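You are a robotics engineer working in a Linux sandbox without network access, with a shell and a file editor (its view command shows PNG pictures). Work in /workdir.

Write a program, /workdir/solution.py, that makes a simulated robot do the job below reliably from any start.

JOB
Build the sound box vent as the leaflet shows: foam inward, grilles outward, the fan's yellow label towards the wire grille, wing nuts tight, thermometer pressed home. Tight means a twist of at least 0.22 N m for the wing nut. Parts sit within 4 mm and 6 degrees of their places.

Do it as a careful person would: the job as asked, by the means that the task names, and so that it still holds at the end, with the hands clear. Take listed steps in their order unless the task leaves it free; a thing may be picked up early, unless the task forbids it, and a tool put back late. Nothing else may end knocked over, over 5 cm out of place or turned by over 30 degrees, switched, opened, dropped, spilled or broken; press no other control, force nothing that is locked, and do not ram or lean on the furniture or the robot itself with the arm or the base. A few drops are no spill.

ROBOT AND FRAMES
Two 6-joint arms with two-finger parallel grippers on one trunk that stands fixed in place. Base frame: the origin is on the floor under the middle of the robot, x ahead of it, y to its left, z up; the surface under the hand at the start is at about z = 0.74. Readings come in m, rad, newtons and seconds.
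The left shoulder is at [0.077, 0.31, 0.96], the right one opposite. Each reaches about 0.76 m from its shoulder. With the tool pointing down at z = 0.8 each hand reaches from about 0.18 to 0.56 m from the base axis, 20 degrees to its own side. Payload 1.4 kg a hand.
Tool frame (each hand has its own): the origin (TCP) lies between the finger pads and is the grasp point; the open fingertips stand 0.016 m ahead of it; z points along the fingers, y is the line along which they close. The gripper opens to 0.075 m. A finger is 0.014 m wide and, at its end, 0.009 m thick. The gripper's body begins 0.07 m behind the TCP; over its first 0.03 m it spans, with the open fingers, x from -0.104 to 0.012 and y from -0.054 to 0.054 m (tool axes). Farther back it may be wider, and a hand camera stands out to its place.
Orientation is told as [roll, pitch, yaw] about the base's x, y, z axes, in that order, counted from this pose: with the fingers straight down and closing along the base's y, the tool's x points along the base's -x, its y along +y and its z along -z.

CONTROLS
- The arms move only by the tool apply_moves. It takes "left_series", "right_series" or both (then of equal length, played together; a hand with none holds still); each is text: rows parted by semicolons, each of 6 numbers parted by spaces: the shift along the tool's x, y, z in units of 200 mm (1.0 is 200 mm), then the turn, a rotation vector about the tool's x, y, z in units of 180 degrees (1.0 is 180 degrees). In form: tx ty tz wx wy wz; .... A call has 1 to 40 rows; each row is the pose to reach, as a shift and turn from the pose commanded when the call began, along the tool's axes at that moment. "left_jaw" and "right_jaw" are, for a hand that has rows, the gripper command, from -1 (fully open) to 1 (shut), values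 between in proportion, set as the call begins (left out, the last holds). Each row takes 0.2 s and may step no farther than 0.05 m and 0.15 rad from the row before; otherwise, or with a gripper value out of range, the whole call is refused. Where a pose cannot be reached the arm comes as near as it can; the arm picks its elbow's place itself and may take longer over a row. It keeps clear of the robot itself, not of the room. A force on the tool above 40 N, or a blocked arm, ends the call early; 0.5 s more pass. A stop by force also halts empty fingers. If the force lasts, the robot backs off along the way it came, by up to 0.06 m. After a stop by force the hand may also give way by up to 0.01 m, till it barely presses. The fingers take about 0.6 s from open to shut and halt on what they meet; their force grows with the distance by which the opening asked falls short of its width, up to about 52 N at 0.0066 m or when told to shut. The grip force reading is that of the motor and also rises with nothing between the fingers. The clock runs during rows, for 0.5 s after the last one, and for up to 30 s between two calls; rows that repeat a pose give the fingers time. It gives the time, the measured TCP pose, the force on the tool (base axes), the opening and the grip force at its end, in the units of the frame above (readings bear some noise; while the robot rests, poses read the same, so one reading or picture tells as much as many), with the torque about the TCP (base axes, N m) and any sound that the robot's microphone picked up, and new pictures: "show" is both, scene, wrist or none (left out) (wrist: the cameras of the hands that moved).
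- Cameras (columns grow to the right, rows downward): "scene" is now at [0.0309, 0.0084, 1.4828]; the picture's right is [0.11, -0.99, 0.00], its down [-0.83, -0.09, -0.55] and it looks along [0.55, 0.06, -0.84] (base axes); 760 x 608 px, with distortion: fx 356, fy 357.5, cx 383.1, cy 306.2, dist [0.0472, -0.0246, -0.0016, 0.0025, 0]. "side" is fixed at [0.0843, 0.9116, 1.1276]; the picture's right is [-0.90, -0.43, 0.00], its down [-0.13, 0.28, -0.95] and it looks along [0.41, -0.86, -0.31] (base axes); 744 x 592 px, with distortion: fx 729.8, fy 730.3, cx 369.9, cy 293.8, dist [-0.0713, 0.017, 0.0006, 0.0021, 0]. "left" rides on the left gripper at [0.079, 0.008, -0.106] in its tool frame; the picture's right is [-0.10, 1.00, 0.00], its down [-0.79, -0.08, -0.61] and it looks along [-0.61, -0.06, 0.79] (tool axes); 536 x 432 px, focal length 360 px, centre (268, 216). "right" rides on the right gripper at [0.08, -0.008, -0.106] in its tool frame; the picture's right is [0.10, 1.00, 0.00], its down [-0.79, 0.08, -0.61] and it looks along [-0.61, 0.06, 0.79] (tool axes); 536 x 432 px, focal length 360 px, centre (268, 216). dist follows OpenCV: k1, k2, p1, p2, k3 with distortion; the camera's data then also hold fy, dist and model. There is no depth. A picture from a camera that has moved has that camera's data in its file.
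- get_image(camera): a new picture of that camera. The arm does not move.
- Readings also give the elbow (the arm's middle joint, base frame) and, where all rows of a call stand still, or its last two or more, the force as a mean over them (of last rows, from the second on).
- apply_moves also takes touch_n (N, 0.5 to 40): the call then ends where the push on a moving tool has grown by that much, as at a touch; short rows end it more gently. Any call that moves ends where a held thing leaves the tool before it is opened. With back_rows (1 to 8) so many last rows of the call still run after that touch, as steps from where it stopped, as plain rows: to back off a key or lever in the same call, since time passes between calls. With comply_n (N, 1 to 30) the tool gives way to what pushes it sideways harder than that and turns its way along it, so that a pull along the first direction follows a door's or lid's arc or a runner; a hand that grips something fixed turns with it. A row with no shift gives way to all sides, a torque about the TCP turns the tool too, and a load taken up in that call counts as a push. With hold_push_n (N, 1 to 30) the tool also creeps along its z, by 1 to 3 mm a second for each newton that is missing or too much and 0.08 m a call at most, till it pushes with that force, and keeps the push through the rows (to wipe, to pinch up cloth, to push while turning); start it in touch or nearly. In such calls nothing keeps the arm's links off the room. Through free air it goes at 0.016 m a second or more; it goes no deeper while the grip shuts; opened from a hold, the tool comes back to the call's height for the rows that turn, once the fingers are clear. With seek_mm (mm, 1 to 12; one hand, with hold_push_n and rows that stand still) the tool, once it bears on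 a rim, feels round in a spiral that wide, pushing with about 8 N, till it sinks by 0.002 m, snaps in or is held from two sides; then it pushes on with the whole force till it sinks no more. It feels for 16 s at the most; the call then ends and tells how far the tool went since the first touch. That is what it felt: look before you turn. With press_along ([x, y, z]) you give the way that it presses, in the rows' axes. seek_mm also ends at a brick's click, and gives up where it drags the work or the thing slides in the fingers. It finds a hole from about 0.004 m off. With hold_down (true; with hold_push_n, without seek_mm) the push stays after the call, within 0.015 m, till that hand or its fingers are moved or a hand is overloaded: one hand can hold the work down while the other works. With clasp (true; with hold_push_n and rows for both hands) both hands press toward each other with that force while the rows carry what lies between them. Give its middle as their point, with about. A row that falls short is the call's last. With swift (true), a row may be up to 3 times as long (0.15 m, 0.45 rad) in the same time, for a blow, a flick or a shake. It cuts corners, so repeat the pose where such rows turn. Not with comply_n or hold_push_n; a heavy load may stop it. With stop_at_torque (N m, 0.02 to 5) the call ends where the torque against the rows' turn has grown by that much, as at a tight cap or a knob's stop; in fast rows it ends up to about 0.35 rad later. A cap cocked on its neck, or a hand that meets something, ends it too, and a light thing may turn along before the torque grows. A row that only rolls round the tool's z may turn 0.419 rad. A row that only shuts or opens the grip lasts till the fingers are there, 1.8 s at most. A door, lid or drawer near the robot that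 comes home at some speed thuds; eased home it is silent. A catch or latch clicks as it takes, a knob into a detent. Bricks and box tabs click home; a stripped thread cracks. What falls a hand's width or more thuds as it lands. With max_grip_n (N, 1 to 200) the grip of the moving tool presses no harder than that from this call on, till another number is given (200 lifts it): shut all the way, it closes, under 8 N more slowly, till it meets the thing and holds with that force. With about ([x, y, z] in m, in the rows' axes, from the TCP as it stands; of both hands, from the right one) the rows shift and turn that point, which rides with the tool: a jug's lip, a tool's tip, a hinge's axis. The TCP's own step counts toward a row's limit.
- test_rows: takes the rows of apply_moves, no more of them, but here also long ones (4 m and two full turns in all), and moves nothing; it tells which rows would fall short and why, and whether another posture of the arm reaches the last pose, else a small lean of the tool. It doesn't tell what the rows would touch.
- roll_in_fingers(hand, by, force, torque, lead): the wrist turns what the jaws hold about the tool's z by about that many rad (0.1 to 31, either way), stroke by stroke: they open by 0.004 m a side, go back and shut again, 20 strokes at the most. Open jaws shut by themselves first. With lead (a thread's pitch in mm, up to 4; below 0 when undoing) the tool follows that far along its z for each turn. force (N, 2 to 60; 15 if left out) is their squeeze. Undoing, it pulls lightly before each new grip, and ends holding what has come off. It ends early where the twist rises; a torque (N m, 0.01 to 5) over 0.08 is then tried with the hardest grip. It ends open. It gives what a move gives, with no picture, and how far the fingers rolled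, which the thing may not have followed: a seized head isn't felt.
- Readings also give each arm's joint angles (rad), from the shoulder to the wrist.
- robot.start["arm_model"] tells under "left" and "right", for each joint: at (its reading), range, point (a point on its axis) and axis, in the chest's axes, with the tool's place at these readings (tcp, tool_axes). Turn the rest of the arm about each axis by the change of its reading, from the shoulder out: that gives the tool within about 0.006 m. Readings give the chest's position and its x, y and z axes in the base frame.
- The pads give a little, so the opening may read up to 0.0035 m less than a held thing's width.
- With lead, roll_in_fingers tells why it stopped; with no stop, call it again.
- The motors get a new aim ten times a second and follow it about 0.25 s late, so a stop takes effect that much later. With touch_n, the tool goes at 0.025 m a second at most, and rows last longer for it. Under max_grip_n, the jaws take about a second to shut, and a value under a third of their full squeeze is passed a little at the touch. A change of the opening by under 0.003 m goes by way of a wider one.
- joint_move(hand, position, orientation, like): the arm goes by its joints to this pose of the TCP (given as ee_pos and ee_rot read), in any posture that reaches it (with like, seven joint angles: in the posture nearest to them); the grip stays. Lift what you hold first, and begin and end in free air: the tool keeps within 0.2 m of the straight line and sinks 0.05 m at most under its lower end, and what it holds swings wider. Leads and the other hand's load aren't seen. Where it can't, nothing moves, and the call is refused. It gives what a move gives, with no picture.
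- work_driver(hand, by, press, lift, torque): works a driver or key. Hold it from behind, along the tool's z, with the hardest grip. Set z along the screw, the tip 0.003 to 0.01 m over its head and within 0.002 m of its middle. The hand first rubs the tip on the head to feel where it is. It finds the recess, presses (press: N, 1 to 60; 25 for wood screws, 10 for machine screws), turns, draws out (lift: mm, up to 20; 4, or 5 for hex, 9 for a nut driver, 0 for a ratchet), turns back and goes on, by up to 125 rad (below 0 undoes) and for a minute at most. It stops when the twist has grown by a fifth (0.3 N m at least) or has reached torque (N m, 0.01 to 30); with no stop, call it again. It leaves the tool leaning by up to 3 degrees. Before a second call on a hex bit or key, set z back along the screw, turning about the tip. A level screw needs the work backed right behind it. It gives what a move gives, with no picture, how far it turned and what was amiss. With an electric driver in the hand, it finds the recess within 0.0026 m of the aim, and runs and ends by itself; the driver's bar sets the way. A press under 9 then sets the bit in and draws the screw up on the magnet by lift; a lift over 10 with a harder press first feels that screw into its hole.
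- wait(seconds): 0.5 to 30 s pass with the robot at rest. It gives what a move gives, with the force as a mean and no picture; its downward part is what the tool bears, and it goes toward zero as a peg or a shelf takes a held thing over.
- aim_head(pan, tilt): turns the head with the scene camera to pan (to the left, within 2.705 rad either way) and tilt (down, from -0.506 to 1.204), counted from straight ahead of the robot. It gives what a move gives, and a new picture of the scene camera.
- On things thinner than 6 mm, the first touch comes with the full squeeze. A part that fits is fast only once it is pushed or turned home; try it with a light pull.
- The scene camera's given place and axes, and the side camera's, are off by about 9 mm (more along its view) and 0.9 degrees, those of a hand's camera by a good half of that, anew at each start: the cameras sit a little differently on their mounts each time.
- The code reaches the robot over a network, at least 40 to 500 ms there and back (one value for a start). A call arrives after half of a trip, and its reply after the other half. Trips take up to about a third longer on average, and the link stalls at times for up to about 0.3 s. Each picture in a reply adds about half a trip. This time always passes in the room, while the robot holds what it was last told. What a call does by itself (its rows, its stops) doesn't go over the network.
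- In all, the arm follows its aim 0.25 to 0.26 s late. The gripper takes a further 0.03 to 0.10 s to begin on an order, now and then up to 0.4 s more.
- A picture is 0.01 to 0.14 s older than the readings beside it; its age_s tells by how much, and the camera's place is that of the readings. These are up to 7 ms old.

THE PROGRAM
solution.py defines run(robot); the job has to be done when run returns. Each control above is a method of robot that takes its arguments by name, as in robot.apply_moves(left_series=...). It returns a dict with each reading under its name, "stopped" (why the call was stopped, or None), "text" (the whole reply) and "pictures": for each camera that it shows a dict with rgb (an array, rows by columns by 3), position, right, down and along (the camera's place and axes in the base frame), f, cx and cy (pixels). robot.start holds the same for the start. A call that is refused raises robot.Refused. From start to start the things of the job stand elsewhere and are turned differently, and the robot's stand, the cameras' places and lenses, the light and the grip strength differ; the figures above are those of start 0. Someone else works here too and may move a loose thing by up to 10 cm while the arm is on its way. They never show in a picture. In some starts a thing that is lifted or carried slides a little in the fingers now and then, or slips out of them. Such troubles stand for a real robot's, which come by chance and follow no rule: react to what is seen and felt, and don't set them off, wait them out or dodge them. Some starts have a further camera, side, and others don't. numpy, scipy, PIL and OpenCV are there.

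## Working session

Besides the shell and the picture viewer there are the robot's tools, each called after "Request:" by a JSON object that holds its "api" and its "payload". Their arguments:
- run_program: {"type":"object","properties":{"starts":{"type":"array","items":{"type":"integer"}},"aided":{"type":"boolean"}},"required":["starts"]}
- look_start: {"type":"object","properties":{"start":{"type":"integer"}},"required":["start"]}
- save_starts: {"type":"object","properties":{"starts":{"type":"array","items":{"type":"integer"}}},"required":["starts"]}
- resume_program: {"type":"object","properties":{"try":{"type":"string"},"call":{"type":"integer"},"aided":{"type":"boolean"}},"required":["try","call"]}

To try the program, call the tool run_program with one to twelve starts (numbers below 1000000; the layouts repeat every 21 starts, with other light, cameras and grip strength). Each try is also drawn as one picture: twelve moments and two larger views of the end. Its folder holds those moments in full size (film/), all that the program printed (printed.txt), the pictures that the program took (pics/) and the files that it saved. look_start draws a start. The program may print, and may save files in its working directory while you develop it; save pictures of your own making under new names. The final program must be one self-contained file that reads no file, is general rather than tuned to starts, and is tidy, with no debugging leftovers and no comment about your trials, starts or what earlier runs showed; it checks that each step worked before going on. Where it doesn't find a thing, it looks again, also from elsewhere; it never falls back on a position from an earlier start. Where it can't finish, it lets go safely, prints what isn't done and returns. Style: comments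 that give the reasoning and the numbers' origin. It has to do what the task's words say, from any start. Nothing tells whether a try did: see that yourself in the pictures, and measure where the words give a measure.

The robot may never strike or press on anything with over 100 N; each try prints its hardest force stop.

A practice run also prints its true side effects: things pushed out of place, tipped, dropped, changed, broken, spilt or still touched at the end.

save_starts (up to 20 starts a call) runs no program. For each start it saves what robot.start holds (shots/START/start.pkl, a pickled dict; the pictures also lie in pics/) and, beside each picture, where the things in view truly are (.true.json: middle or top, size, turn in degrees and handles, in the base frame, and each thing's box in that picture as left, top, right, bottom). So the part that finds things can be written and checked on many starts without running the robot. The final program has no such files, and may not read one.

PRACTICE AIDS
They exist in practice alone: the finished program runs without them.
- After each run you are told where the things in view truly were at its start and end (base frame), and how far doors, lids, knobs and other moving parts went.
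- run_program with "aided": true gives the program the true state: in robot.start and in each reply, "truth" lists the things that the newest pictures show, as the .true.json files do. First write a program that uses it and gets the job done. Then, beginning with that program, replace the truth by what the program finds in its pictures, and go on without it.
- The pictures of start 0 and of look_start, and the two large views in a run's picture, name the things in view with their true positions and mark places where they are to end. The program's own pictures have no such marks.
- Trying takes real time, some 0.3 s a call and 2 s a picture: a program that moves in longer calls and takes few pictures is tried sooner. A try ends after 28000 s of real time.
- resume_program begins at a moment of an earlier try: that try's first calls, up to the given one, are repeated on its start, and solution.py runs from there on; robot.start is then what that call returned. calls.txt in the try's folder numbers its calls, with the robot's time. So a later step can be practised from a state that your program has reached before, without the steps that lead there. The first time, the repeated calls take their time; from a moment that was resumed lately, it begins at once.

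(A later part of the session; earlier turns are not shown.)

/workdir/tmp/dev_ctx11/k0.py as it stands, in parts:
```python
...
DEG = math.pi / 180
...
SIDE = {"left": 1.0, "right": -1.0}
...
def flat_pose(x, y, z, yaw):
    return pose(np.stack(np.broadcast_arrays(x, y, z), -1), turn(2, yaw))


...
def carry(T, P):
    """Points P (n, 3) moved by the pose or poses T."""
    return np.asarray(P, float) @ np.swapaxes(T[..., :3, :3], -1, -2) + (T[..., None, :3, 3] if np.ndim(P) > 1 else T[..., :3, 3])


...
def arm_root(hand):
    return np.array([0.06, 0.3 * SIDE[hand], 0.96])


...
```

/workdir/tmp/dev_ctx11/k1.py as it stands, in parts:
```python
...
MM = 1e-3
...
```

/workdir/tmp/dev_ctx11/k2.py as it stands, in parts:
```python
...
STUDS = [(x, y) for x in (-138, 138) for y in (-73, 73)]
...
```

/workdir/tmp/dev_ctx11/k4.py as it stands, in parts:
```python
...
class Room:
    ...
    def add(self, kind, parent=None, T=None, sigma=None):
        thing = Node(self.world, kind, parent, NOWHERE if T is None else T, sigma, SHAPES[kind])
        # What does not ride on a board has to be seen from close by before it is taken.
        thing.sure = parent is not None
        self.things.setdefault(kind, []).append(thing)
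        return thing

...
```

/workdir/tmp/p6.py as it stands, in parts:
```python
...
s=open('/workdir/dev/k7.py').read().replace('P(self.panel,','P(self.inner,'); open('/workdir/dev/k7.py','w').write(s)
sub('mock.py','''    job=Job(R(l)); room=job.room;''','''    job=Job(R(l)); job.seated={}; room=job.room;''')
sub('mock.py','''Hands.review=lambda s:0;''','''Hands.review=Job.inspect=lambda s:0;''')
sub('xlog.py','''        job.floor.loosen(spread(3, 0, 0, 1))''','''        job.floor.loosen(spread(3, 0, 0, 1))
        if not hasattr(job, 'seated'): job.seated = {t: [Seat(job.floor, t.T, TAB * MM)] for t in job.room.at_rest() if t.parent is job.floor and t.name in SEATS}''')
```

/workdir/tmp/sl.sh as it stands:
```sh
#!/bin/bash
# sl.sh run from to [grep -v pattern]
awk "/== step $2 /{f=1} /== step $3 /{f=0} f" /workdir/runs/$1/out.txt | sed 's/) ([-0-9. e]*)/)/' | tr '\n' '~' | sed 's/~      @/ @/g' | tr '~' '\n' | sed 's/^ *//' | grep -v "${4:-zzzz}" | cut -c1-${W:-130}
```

View /workdir/tmp/a.png

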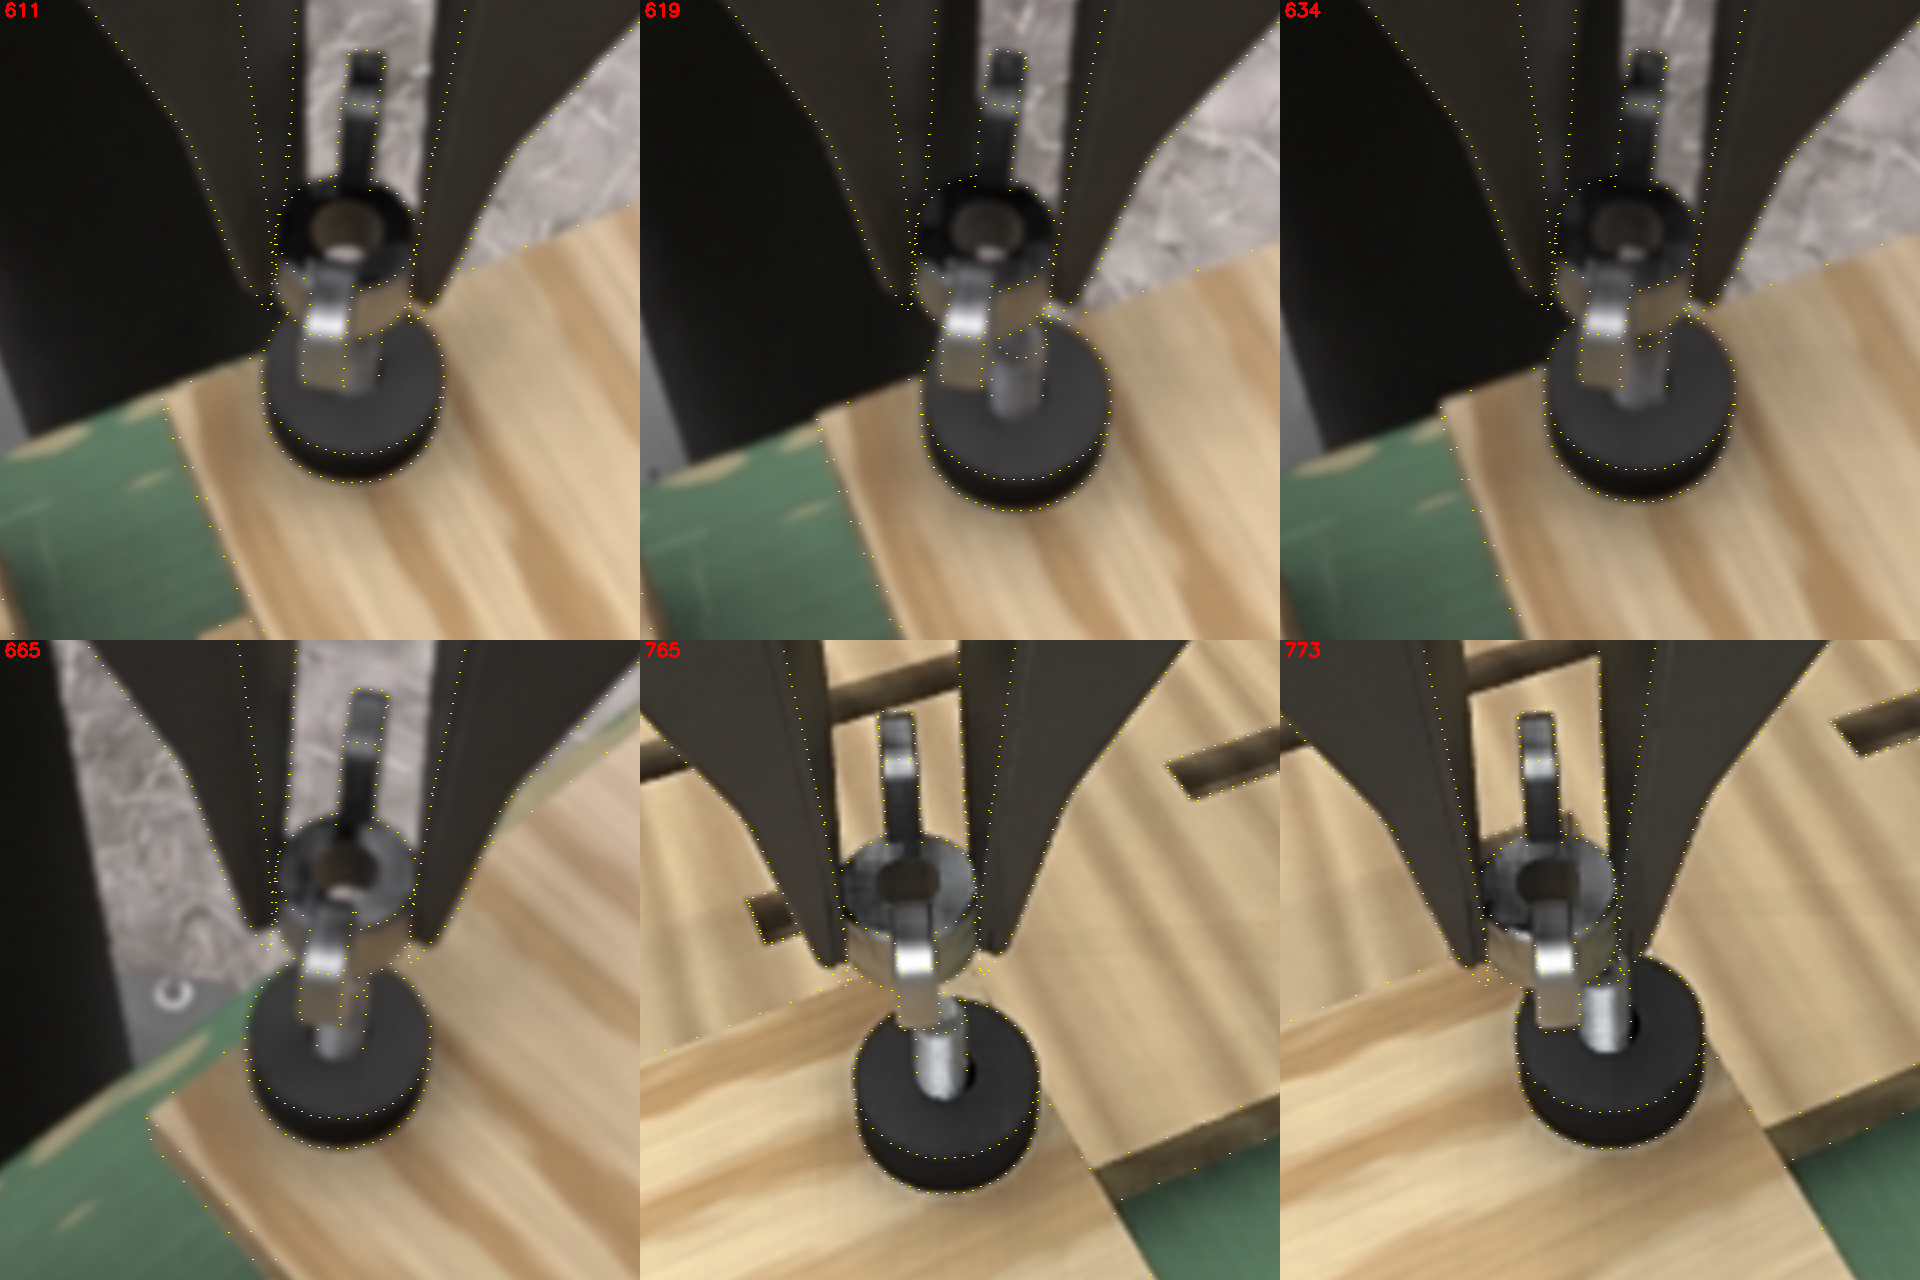

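```bash
cd /workdir; grep -l "seek_mm" runs/*/calls.txt | head -20; grep -h "seek_mm" runs/*/calls.txt | cut -c1-400 | head -20; ls runs | tr '\n' ' '
```

```text
004_start0 005_start0 006_start13 006_start3 007_start4 008_start42 008_start43 008_start44 008_start45 008_start46 008_start47 008_start48 008_start49 008_start50 008_start51 008_start52 009_start47 010_start42 010_start47 011_start47 012_start47 013_start49 014_start45 014_start49 015_start42 016_start24 016_start34 017_start24 018_start24 018_start34 019_start63 019_start64 019_start65 019_start68 019_start70 019_start71 019_start76 019_start82 020_start45 020_start55 021_start85 021_start87 022_start87 022_start98 023_start108 023_start119 024_start108 025_start133 025_start138 026_start156 026_start159 027_start148 027_start159 028_start174 028_start180 029_start199 029_start201 030_start216 030_start220 031_start220 033_start234 033_start239 
```

```bash
cd /workdir; for r in 033_start234 033_start239; do echo $r; W=150 tmp/sl.sh $r 13 17 | grep "^==\|^down\|^plan\|TROUB\|^lies" | cut -c1-120; done
```

```text
033_start234
== step 13 (0) call 417 cpu 182.12 t 998.60
plan buffer ((right [0.0 -2.3 18.8] [0.0 0.3 -1.0] floor316,-50,-89)) 4.90 7 0
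down 20.62 [-1.0 0.5 20.6] [0.0 0.1 0.3] [0.2 0.2 5.2]
down 20.42 [-0.5 2.3 20.4] [0.5 -0.7 -0.2] [0.1 0.9 7.6]
down 19.49 [0.0 -0.2 19.5] [0.0 -0.1 0.2] [0.1 0.6 3.8]
down 19.22 [-6.3 5.7 19.2] [0.9 1.1 -0.1] [1.3 1.4 7.1]
down 19.63 [-0.7 -0.7 19.6] [-0.1 0.1 0.1] [0.5 -0.2 5.3]
down 19.62 [-7.1 6.0 19.6] [1.1 0.8 -0.3] [2.1 1.2 7.3]
down 19.46 [0.0 -0.2 19.5] [-0.1 -0.0 0.0] [-0.5 0.1 5.8]
down 19.64 [-1.0 0.1 19.6] [-0.5 -0.5 0.2] [0.6 0.9 8.2]
down 19.75 [0.1 -1.7 19.7] [-0.1 -0.1 -0.0] [0.3 -0.8 5.6]
down 19.44 [-5.8 6.6 19.4] [1.2 0.7 -0.3] [0.5 1.9 7.7]
down 18.84 [-0.0 -0.6 18.8] [-0.2 -0.3 -0.2] [0.3 -0.5 4.3]
down 18.36 [-0.3 -0.5 18.4] [-0.1 -0.1 0.3] [-1.7 0.1 13.6]
down 19.16 [-0.1 -0.6 19.2] [-0.1 0.0 -0.1] [0.4 0.3 6.1]
down 19.04 [-3.0 2.6 19.0] [0.4 0.1 0.0] [1.8 0.5 7.7]
TROUBLE the buffer does not go home 486
plan buffer ((right [0.1 -8.8 20.3] [0.0 0.2 -1.0] floor319,-52,-87)) 2.82 2 0
down 19.40 [0.3 -0.3 19.4] [0.0 0.1 0.2] [-0.6 0.1 4.8]
down 19.55 [1.3 2.1 19.6] [0.3 -0.6 -0.2] [0.1 1.4 7.2]
down 19.24 [-0.0 -0.1 19.2] [-0.2 0.1 -0.0] [-0.1 -0.1 6.7]
down 9.77 [-0.3 3.5 9.8] [0.5 -0.6 -0.3] [2.4 1.5 -0.1]
down -2.52 [-1.1 4.2 -2.5] [0.5 -0.6 -0.3] [1.1 0.5 3.1]
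lies [-0.5 0.4 -0.5] [0.1 -0.0 -0.0]
== step 14 (1) call 505 cpu 197.06 t 1185.20
plan buffer ((left [-3.9 2.2 19.1] [0.4 -0.2 -0.9] floor306,224,-87)) 5.40 4 0
down 21.86 [0.3 1.6 21.9] [0.4 -0.1 -0.0] [0.7 0.1 7.4]
down 11.57 [0.4 1.8 11.6] [-0.3 -0.8 0.2] [1.9 -0.8 0.8]
down 0.0682 [-0.2 2.8 0.1] [-0.3 -0.7 0.4] [0.5 -0.1 4.8]
lies [-0.4 -0.6 0.2] [0.1 0.0 0.0]
== step 15 (2) call 529 cpu 201.32 t 1245.90
plan buffer ((right [0.0 -2.3 18.8] [0.0 0.3 -1.0] floor466,-45,-87)) 5.66 4 0
down 22.57 [-1.3 1.4 22.6] [0.6 0.2 -0.0] [3.8 1.1 3.6]
down 11.14 [-1.2 2.8 11.1] [-0.2 -0.2 -0.3] [2.0 0.8 1.1]
down 2.19 [-1.5 4.1 2.2] [0.1 -0.0 0.1] [0.3 0.5 2.5]
down -0.22 [-2.0 4.2 -0.2] [0.0 0.0 0.1] [-0.1 -0.6 2.7]
lies [-0.6 1.0 0.3] [0.3 -0.0 -0.0]
== step 16 (3) call 552 cpu 204.98 t 1302.80
plan buffer ((right [-0.1 0.1 18.1] [0.1 -0.1 -1.0] table395,-25,-0) (left [-2.3 0.4 18.8] [0.3 -0.0 -1.0] floor455,230,
down -0.83 [1.4 2.7 -0.8] [0.4 -0.6 0.2] [1.4 -0.1 4.2]
lies [-0.4 2.1 -0.1] [0.0 -0.0 -0.2]
plan buffer ((left [-2.3 0.4 18.8] [0.3 -0.0 -1.0] floor455,231,-87)) 5.25 2 0
down 22.54 [0.2 0.3 22.5] [0.0 -0.1 -0.1] [1.6 -0.4 7.0]
down 22.37 [-2.4 6.8 22.4] [1.6 -0.2 -0.0] [2.6 0.6 7.0]
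down 17.69 [-0.9 1.5 17.7] [0.1 -0.1 0.2] [0.5 0.2 1.8]
down 4.19 [-0.6 1.4 4.2] [0.4 -0.1 0.2] [0.4 -0.3 0.8]
down 0.40 [-0.9 1.4 0.4] [0.5 -0.1 0.2] [0.4 0.3 4.5]
lies [0.2 0.7 0.4] [0.1 0.0 0.0]
033_start239
== step 13 (0) call 452 cpu 205.73 t 1070.50
plan buffer ((right [0.0 -0.1 18.1] [0.0 0.1 -1.0] floor328,-162,-90)) 4.84 4 0
down 20.09 [0.6 0.9 20.1] [0.2 0.1 -0.1] [-1.2 -1.0 6.0]
down 20.36 [1.1 1.5 20.4] [0.2 -1.2 0.2] [1.2 0.0 8.6]
down 19.51 [-1.5 -0.8 19.5] [0.1 0.1 0.3] [-0.1 -0.1 5.0]
down 19.77 [1.3 0.5 19.8] [-0.2 -0.9 -0.1] [1.6 1.2 7.7]
down 19.55 [0.0 -0.4 19.6] [-0.1 0.0 0.2] [0.4 -1.1 6.0]
down 19.56 [2.4 0.9 19.6] [-0.1 -0.9 -0.5] [1.4 2.1 6.9]
down 19.10 [-0.3 0.2 19.1] [-0.0 -0.1 0.1] [1.0 0.2 5.0]
down 13.26 [0.3 1.0 13.3] [-0.1 -0.5 -0.1] [0.7 1.5 0.6]
down 0.17 [-0.4 1.5 0.2] [-0.1 0.0 -0.4] [-0.6 0.6 1.7]
lies [-0.8 0.6 -0.3] [0.2 -0.1 -0.0]
== step 14 (1) call 495 cpu 214.69 t 1161.80
plan buffer ((right [0.0 -2.3 18.8] [0.0 0.3 -1.0] floor325,113,-90)) 5.25 3 0
down 21.68 [2.4 -2.8 21.7] [-0.5 -0.4 0.2] [-0.6 0.3 5.3]
down 8.76 [-0.8 3.6 8.8] [0.1 -0.1 -0.7] [2.0 3.3 1.1]
down -0.33 [-1.3 3.7 -0.3] [0.1 -0.1 -0.8] [0.4 0.9 5.1]
lies [0.7 0.8 -0.3] [0.1 0.0 -0.1]
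== step 15 (2) call 519 cpu 219.27 t 1209.00
plan buffer ((right [-0.1 -0.0 18.1] [0.1 0.0 -1.0] floor472,-162,-90)) 5.34 2 0
down 21.44 [-1.7 0.4 21.4] [0.0 0.1 0.2] [0.8 -0.4 4.0]
down 5.36 [2.5 1.4 5.4] [-0.6 -1.4 -0.4] [2.9 0.3 0.3]
down -0.97 [2.5 2.8 -1.0] [-0.4 -1.1 -0.7] [-1.3 -0.3 2.4]
lies [0.9 0.8 0.2] [-0.0 -0.1 0.0]
== step 16 (3) call 543 cpu 222.80 t 1255.50
plan buffer ((right [-2.9 -3.4 19.1] [0.3 0.3 -0.9] table420,100,-0) (left [-2.0 -1.2 18.8] [0.2 0.1 -1.0] floor471,114,
down -0.42 [-3.1 -1.5 -0.4] [-0.1 0.5 0.1] [-0.8 -0.5 5.2]
lies [-3.6 -4.2 -0.2] [-0.0 -0.0 0.3]
plan buffer ((left [-1.5 -1.8 18.8] [0.2 0.2 -1.0] floor471,114,-90)) 4.99 2 0
down 21.86 [0.3 1.8 21.9] [0.4 -0.0 -0.0] [-0.3 -0.3 4.9]
down 17.33 [2.7 2.7 17.3] [0.6 -1.8 -0.0] [-0.9 -0.1 0.9]
down 5.04 [2.8 3.4 5.0] [1.0 -2.0 0.1] [0.3 0.6 1.9]
down 0.53 [3.2 3.6 0.5] [1.0 -2.0 0.1] [1.2 0.0 8.9]
lies [0.3 1.4 0.0] [0.1 0.0 -0.0]
```

```bash
cd /workdir; export OMP_NUM_THREADS=1 OPENBLAS_NUM_THREADS=1; cat mockall.sh; ls shots | tr '\n' ' '; cat > tmp/h1.py <<'E'
exec(open('/workdir/dev/lib.py').read())
seen=set()
for d in sorted(glob.glob('/workdir/shots/*'),key=lambda s:int(s.split('/')[-1])):
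    n=int(d.split('/')[-1])
    if n%21 in seen: continue
    seen.add(n%21)
    f=glob.glob(d+'/pics/*scene*.true.json')+glob.glob(d+'/*scene*.true.json')
    t=json.load(open(f[0])); t=t if isinstance(t,list) else t.get('things',t)
    g={x['name']:x for x in t}
    fl=[v for k,v in g.items() if 'floor' in k][0]; tr=[v for k,v in g.items() if 'tray' in k or 'stand' in k]
    c=fl.get('centre'); T=flat_pose(c[0],c[1],0,fl['yaw']*DEG)
    studs=carry(T,np.insert(np.array(STUDS)*MM,2,0,axis=1))
    far=np.min([np.linalg.norm((studs-arm_root(h))[:,:2],axis=1) for h in SIDE],0)
    print(n%21,np.round(np.array(c[:2])*1e3),fl['yaw'],np.round(far*1e3),'drag' if c[0]+.16*abs(T[0,0])>.39 else '', [np.round(np.array(v['centre'][:2])*1e3) for k,v in g.items() if 'nut' in k])
E
python tmp/h1.py
```

```text
#!/bin/bash
# mockall.sh verbose layouts...
cd /workdir; export OMP_NUM_THREADS=1 OPENBLAS_NUM_THREADS=1; V=$1; shift
printf '%s\n' "$@" | xargs -P2 -I{} sh -c "python dev/mock.py $V {} > tmp/mock_{}.txt 2>&1"
for l in "$@"; do tail -1 tmp/mock_$l.txt | cut -c1-330; done
0 1 10 11 12 13 133 14 148 15 16 17 18 180 19 2 20 21 216 22 220 23 24 25 26 27 28 29 3 30 31 32 33 34 35 36 37 38 39 4 5 6 7 8 9 0 [369. -12.] -93.0 [297. 428. 276. 402.]  [array([ 504., -241.])]
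1 [434.  50.] -88.0 [318. 456. 371. 500.] drag [array([ 477., -172.])]
2 [ 385. -100.] -90.0 [364. 476. 260. 403.]  [array([ 438., -316.])]
3 [385. 100.] -90.0 [260. 403. 364. 476.]  [array([ 381., -121.])]
4 [471. 109.] -86.0 [334. 477. 438. 566.] drag [array([ 519., -119.])]
5 [433. -10.] -86.0 [340. 467. 343. 482.] drag [array([ 436., -273.])]
6 [461.  33.] -90.0 [352. 491. 382. 513.] drag [array([ 477., -189.])]
7 [495. -28.] -90.0 [409. 542. 386. 525.] drag [array([ 493., -270.])]
8 [484. -36.] -90.0 [403. 535. 373. 513.] drag [array([ 490., -284.])]
9 [377. -87.] -81.0 [344. 439. 274. 420.] drag [array([ 381., -322.])]
10 [408. 112.] -92.0 [284. 429. 387. 497.] drag [array([ 455., -135.])]
11 [443.  62.] -92.0 [330. 472. 380. 503.] drag [array([ 451., -174.])]
12 [456. -28.] -90.0 [375. 506. 350. 488.] drag [array([ 581., -254.])]
13 [374. -63.] -83.0 [325. 429. 274. 418.] drag [array([ 468., -324.])]
14 [354. -87.] -91.0 [334. 446. 232. 372.]  [array([ 401., -304.])]
15 [376. -26.] -92.0 [310. 437. 276. 407.]  [array([ 374., -254.])]
16 [435.  50.] -90.0 [322. 462. 369. 496.] drag [array([ 438., -173.])]
17 [373.  -6.] -92.0 [296. 426. 284. 411.]  [array([ 408., -275.])]
18 [480. -92.] -84.0 [424. 538. 367. 513.] drag [array([ 515., -358.])]
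19 [461.  94.] 93.0 [547. 420. 471. 329.] drag [array([ 514., -175.])]
20 [475. -88.] -93.0 [427. 556. 344. 486.] drag [array([ 538., -317.])]
```

```bash
cd /workdir; mkdir -p tmp/dev_ctx12; cp dev/*.py tmp/dev_ctx12/; cat dev/ed.py; grep -n "def hunt" -A48 dev/k1.py; grep -n "def sits" -A8 dev/k*.py | head -20; grep -n "class Node" -A62 dev/k1.py
```

```text
def sub(f,a,b,n=1):
    s=open('/workdir/dev/'+f).read(); assert a in s,(f,a); open('/workdir/dev/'+f,'w').write(s.replace(a,b) if n==0 else s.replace(a,b,n))
def between(f,a,b,new):
    s=open('/workdir/dev/'+f).read(); i=s.index(a); j=s.index(b,i) if b else len(s); open('/workdir/dev/'+f,'w').write(s[:i]+new+s[j:])
479:def hunt(world, picture, thing, poses, sigma, keep=3, prior=lambda T: np.zeros(len(T)), twins=()):
480-    """Find a thing among many guessed poses: rank them by colour, then by edges too; improve the best by
481-    trial; match the best of those exactly, and last the poses that look nearly the same (twins: groups of
482-    turns in its own axes). The belief is updated with the best match, whose merit is returned."""
483-    shape, maps = thing.shape, backdrop(world, picture, thing, poses)
484-    gain, size, _ = likeness(picture, shape, poses, maps, 4)
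485-    fullest = max(size[gain.argmax()], 30)
486-    blur = sigma[0] * picture.f[0] / np.linalg.norm(poses[gain.argmax(), :3, 3] - picture.camera.pose[:3, 3])
487-    poses = poses[np.argsort(-gain - prior(poses) * fullest)[:5000]]
488-
489-    def worth(T, scale):
490-        gain, size, _ = likeness(picture, shape, T, maps, 2)
491-        return gain + 4 * size * edginess(picture, shape, T, maps, int(np.clip(scale * blur, 1, 9)) | 1)
492-
493-    poses = poses[distinct(shape, poses, worth(poses, 1) + prior(poses) * fullest, 8 * keep)]
494-    for scale in (1, 0.7, 0.4, 0.25):
495-        steps = world.random.normal(size=(len(poses), 30, 6)) * sigma * np.linspace(0, scale, 30)[:, None]
496-        middles = pose(carry(poses, shape.centre))[:, None]
497-        near = middles @ nudge(steps.reshape(-1, 6)).reshape(-1, 30, 4, 4) @ inv(middles) @ poses[:, None]
498-        rank = worth(near.reshape(-1, 4, 4), scale).reshape(-1, 30)
499-        poses = near[range(len(poses)), rank.argmax(1)]
500-    start, results = world.save(), []
501-
502-    def match(T):
503-        thing.put(None, T, 0.7 * sigma, level=True)
504-        share = fit(world, picture, [thing], tries=12)
505-        colour, seen, _ = likeness(picture, shape, thing.pose[None], maps)
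506-        merit = (colour[0] + 4 * (share - 0.25) * seen[0]) / (seen[0] + 0.3 * fullest)
507-        results.append((merit + prior(thing.pose[None])[0], merit, thing.pose, world.save(), (share, colour[0], seen[0])))
508-        world.restore(start)
509-
510-    for k in distinct(shape, poses, rank.max(1) + prior(poses) * fullest, keep):
511-        match(poses[k])
512-    for turns in twins:
513-        for T in max(results, key=lambda result: result[0])[2] @ turns:
514-            match(T)
515-    best = max(results, key=lambda result: result[0])
516-    world.restore(best[3])
517-    thing.share = best[4][0]
518-    world.note = best[4], [round(r[0], 2) for r in results]  # DEV
519-    return best[1]
dev/k4.py:70:def sits(thing, T, within):
dev/k4.py-71-    """Whether a thing is that near the pose T; how a round one is turned, or a two-faced one, does not matter."""
dev/k4.py-72-    off = gap(T, thing.pose)
dev/k4.py-73-    if thing.name in ("baffle", "filter") and T[:3, 1] @ thing.pose[:3, 1] < 0:
dev/k4.py-74-        off = gap(T @ place(0, 0, 180), thing.pose)
dev/k4.py-75-    if thing.name in ("buffer", "nut", "thermometer"):
dev/k4.py-76-        off[3:] = np.linalg.norm(T[:3, 2] - thing.pose[:3, 2]), 0, 0
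dev/k4.py-77-    return (np.abs(off) < within).all()
dev/k4.py-78-
99:class Node:
100-    """A pose: the parent's, times a known part (read), times an estimated part (T)."""
101-
102-    def __init__(self, world, name, parent=None, T=None, sigma=None, shape=None):
103-        self.world, self.name, self.shape, self.read = world, name, shape, np.eye(4)
104-        self.slots = np.arange(6) + len(world.cov)
105-        world.cov = np.pad(world.cov, (0, 6))
106-        world.nodes.append(self)
107-        self.put(parent, np.eye(4) if T is None else T, np.zeros(6) if sigma is None else sigma)
108-
109-    def put(self, parent, T, sigma, level=False):
110-        self.parent, self.T = parent, np.array(T)
111-        self.world.cov[self.slots, :] = self.world.cov[:, self.slots] = 0
112-        self.loosen(sigma, level)
113-
114-    def loosen(self, sigma, level=False):
115-        """Add doubt, along the node's own axes or (level) along the base's."""
116-        R = np.kron(np.eye(2), self.pose[:3, :3].T if level else np.eye(3)) * sigma
117-        self.world.cov[np.ix_(self.slots, self.slots)] += R @ R.T
118-
119-    def fade(self, keep, sigma):
120-        """Forget part of an error that comes and goes, such as play in the gears."""
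121-        self.T = nudge(keep * gap(np.eye(4), self.T))
122-        self.world.cov[self.slots, :] *= keep
123-        self.world.cov[:, self.slots] *= keep
124-        self.loosen(sigma * math.sqrt(1 - keep ** 2))
125-
126-    def hang(self, parent, sigma):
127-        """Make the node ride with another parent, where it stands now."""
128-        self.put(parent, inv(parent.pose) @ self.pose if parent else self.pose, sigma)
129-
130-    @property
131-    def pose(self):
132-        return (self.parent.pose if self.parent else np.eye(4)) @ self.read @ self.T
133-
134-    @property
135-    def line(self):
136-        return [self] + (self.parent.line if self.parent else [])
137-
138-
139-# The logarithms of red and of blue over green on the table, as a mean over many cameras.
140-TABLE_RATIOS = np.array([-0.27, -0.2])
141-
142-
143-def soft(x):
144-    return 0.5 + 0.5 * np.tanh(x / 2)
145-
146-
147-class Picture:
148-    """A picture, its camera's node and, for each pixel, how well it suits each material."""
149-
150-    def __init__(self, data, camera):
151-        self.camera, self.rgb = camera, cv2.GaussianBlur(data["rgb"].astype(np.float32), (0, 0), 0.6)
152-        self.f = np.array([data["f"], data.get("fy", data["f"])])
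153-        self.c = np.array([data["cx"], data["cy"]]) - 0.5
154-        self.dist = np.array(data.get("dist", np.zeros(5)))
155-        self.size = np.array(self.rgb.shape[1::-1])
156-        # Ratios of the colour channels tell the materials apart at any brightness; the limits lie midway between
157-        # the materials' mean ratios. The green table shows each camera's colour cast and each picture's exposure.
158-        logs = np.log(self.rgb + 8)
159-        bright, ratios = logs.mean(2), logs[..., ::2] - logs[..., 1:2]
160-        table = (ratios < [-0.14, -0.05]).all(2) & (bright > 4) & (self.rgb[..., 1] < 245)
161-        casts = camera.world.casts.setdefault(camera, [])
```

```bash
cd /workdir; cat dev/mock.py
```

```text
# kinematic dry run of the whole job on true layouts: python mock.py verbose layouts...
exec(open('/workdir/dev/lib.py').read()); exec(open('/workdir/dev/truth.py').read())
V=int(sys.argv[1]); _s=say; L=[]
def say(*a):
    if V>1 or 'TROUBLE' in a[0] or V and ('plan' in a[0] or 'meeting' in a[0] or 'elbow' in a[0]): _s(*a)
import types
def tell(*a): pass
MODE="full"
class R:
    n=0
    def __init__(s,l): s.start=pickle.load(open(f'/workdir/shots/{l}/start.pkl','rb'))
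def setq(arm,q,w=None):
    arm.q=np.array(q); arm.command=arm.q.copy()
    if w is not None: arm.width=w
    for node,T in zip(arm.links+[arm.hand],arm_links(arm.name,arm.q)): node.read=T
    for node,side in zip(arm.fingers,(1,-1)): node.read=pose([0,side*arm.width/2,0])
def follow(arm,path,learn=True,jaw=None,**o):
    R.n+=1; R.rows+=len(path)+4
    if jaw is not None: arm.jaw=jaw
    setq(arm,path[-1],jaw if jaw else None if jaw is None else arm.want); return {'stopped':0,'t':0,arm.name+'_wrist_torque':[0,0,1]}
Arm.follow=follow; Arm.relax=lambda a:0
def set_jaw(a,w,**o): a.jaw=w; setq(a,a.q,w or a.want); R.n+=1; R.rows+=6
Arm.set_jaw=set_jaw
_close=Hands.close
def close(s,arm,thing,grip,force=200): arm.want=grip.width; _close(s,arm,thing,grip,force); L.append(thing.name[:3]+arm.name[0].upper())
Hands.close=close
Hands.review=Job.inspect=lambda s:0; Hands.glance=lambda s,*a: types.SimpleNamespace(share=1); Hands.confirm=lambda s,*a: True; Hands.overview=lambda s: None
_find=Room.find; Room.find=lambda s,*a: 3; fit=lambda *a,**k: 1; hunt=lambda *a,**k: 1; World.note=(); Node.share=1
def locate(s,thing,seats=()):
    thing.sure=True
    arm=s.arms["left" if middle(thing)[1] > 0 else "right"]; s.view(arm,middle(thing),min(0.19 + thing.shape.radius, 0.32))
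Hands.locate=locate
TRIES=2; SEED=int(os.environ.get('SEED',0)); ONLY=eval(os.environ.get('ONLY','None'))
TH={0:(.385,-.407,3,None),1:(.432,-.422,0,None),2:(.507,-.584,0,None),3:(.555,-.283,1,None),4:(.556,-.447,0,None),5:(.65,-.27,0,None),6:(.685,-.185,0,90),7:(.5,-.58,0,None),8:(.75,-.29,0,90),9:(.55,-.295,0,-90),
 10:(.685,-.19,0,None),11:(.635,-.128,0,0),12:(.64,-.56,0,-90),13:(.342,-.305,1,None),16:(.65,-.23,0,-90),18:(.378,-.55,0,None),19:(.74,-.103,0,180),20:(.383,-.39,0,None)}
def build(l):
    job=Job(R(l)); job.seated={}; job.winders=[]; room=job.room; D=layout(l)
    pic=Picture(job.rig.robot.start['pictures']['scene'],job.rig.head); job.rig.head.read=camera_pose(job.rig.robot.start['pictures']['scene']); room.find_table(pic)
    for a in job.arms.values(): setq(a,ik(a.name,park_pose(a.name))[0]); a.camera.T=np.eye(4); o=float(os.environ.get('OFF',0)); a.links[3].T=pose(R=turn(1,o*DEG)); a.root.T=pose([o*.0042,0,0])
    def P(t,z): return flat_pose(*t['centre'][:2],z,t['yaw']*DEG)
    rack=room.add('rack',None,P(D['blue dust filter'][0],.758)); b=np.array([t['centre'] for t in D['rubber buffer']]); c=b.mean(0); d=b[b[:,1].argmax()]-b[b[:,1].argmin()]
    tray=room.add('tray',None,flat_pose(*c[:2],.778,math.atan2(d[1],d[0])-math.pi/2)@pose([.075,0,0]))
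    for board,C in((rack,RACKED),(tray,ON_TRAY)):
        for n,pl in C.items():
            for at in pl: room.add(n,board,place(*at))
    job.floor=room.add('floor',None,P(D['vent floor'][0],.758)); job.lid=room.add('lid',None,P(D['vent lid'][0],.74))
    room.add('leaflet',None,flat_pose(job.lid.pose[0,3]+.115,job.lid.pose[1,3]+.07,.74,0)@pose(R=turn(1,LEAFLET_LEAN)))
    for n,k in(('fan','cooling fan'),('baffle','foam baffle')):
        for t in D[k]:
            T=P(t,0)@pose(R=turn(0,t['tilt']*DEG))@pose(R=turn(2,math.pi*(n=='fan'))); T[:3,3]=t['centre']-T[:3,:3]@SHAPES[n].centre; room.add(n,None,T)
    rnd=np.random.default_rng(l+SEED); at=TH.get(l) or (*(tray.pose@pose([[.17,.06,0],[0,-.17,0],[.21,0,0]][l%3]))[:2,3],0,None)
    for k in range(400):
        T=flat_pose(0,0,0,rnd.uniform(0,7) if at[3] is None else (at[3]+rnd.normal()*25)*DEG)@attitudes('thermometer')[at[2] or SEED%2]; T[:2,3]+=at[:2]-carry(T,SHAPES['thermometer'].centre)[:2]+rnd.normal(size=2)*(.002+k*.0002)
        if clearance(boxes([(up(.004)@T[None],SHAPES['thermometer'])]),room.obstacles())[0]>-.001: break
    room.add('thermometer',None,T)
    return job
_meet=Planner.meeting
def meeting(s,goals):
    r=_meet(s,goals)
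    if not r and V>1:
        for seat in [None]+goals[:2]:
            print('   why',s.thing.name,(seat.pose if seat else s.thing.pose)[:3,3],[[(int(np.isfinite(s.costs(a,seat,e)).sum())) for e in(0,1)] for a in s.arms])
        pass
    return r
class Stop(Exception): pass
Planner.meeting=meeting
_rake=Hands.rake
def rake(s,t): L.append('RAKE'); _rake(s,t)
Hands.rake=rake; _su=Hands.stand_up
def su(s,t):
    r=_su(s,t)
    if r: L.append('STAND'); t.put(None,flat_pose(.43,s.floor.pose[1,3]-.175,.752,0),np.zeros(6))
    return r
Hands.stand_up=su; Job.read_wings=lambda s,w: w.note(SEATED); _ho=Hands.hand_over
def ho(s,*a): L.append('OVER'); _ho(s,*a)
Hands.hand_over=ho
_bring=Hands.bring
def tele(s,thing,goals,finish=None): thing.put(goals[0].parent,goals[0].T,SEATED); thing.sure=True
def upto(l,n):
    job=build(l); Hands.bring=tele
    for k,(_,step) in list(enumerate(job.steps()))[2:n]:
        if k==12: tele(job,job.lid,[Seat(job.floor,place(0,0,0,TALL))])
        elif k>16: job.room.things['nut'][(k-17)%4].put(job.floor,place(*STUDS[(k-17)%4],0,102),SEATED)
        elif k==2:
            try: step()
            except Trouble as e: print('drag',e)
        else: step()
    Hands.bring=_bring; return job
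if __name__=='__main__' and len(sys.argv)>2:
  for l in map(int,sys.argv[2:]):
    R.n=R.rows=0; job=upto(l,ONLY[0] if ONLY else 0); L.clear(); t=time.time(); bad=[]
    for k,(_,step) in list(enumerate(job.steps()))[ONLY[0] if ONLY else 1:ONLY[1] if ONLY else None]:
        saved=job.world.save()
        try: step()
        except (Trouble,Stop,IndexError) as e:
            bad.append((k,str(e)))
            for a in job.arms.values(): a.held=None; setq(a,ik(a.name,park_pose(a.name))[0])
            if 2<k<17:
                job.world.restore(saved); Hands.bring=tele
                tele(job,job.lid,[Seat(job.floor,place(0,0,0,TALL))]) if k==12 else step()
                Hands.bring=_bring
    print(l,' '.join(L),bad,'calls',R.n,'rows',R.rows,'cpu %.0f'%(time.time()-t),flush=True)
```

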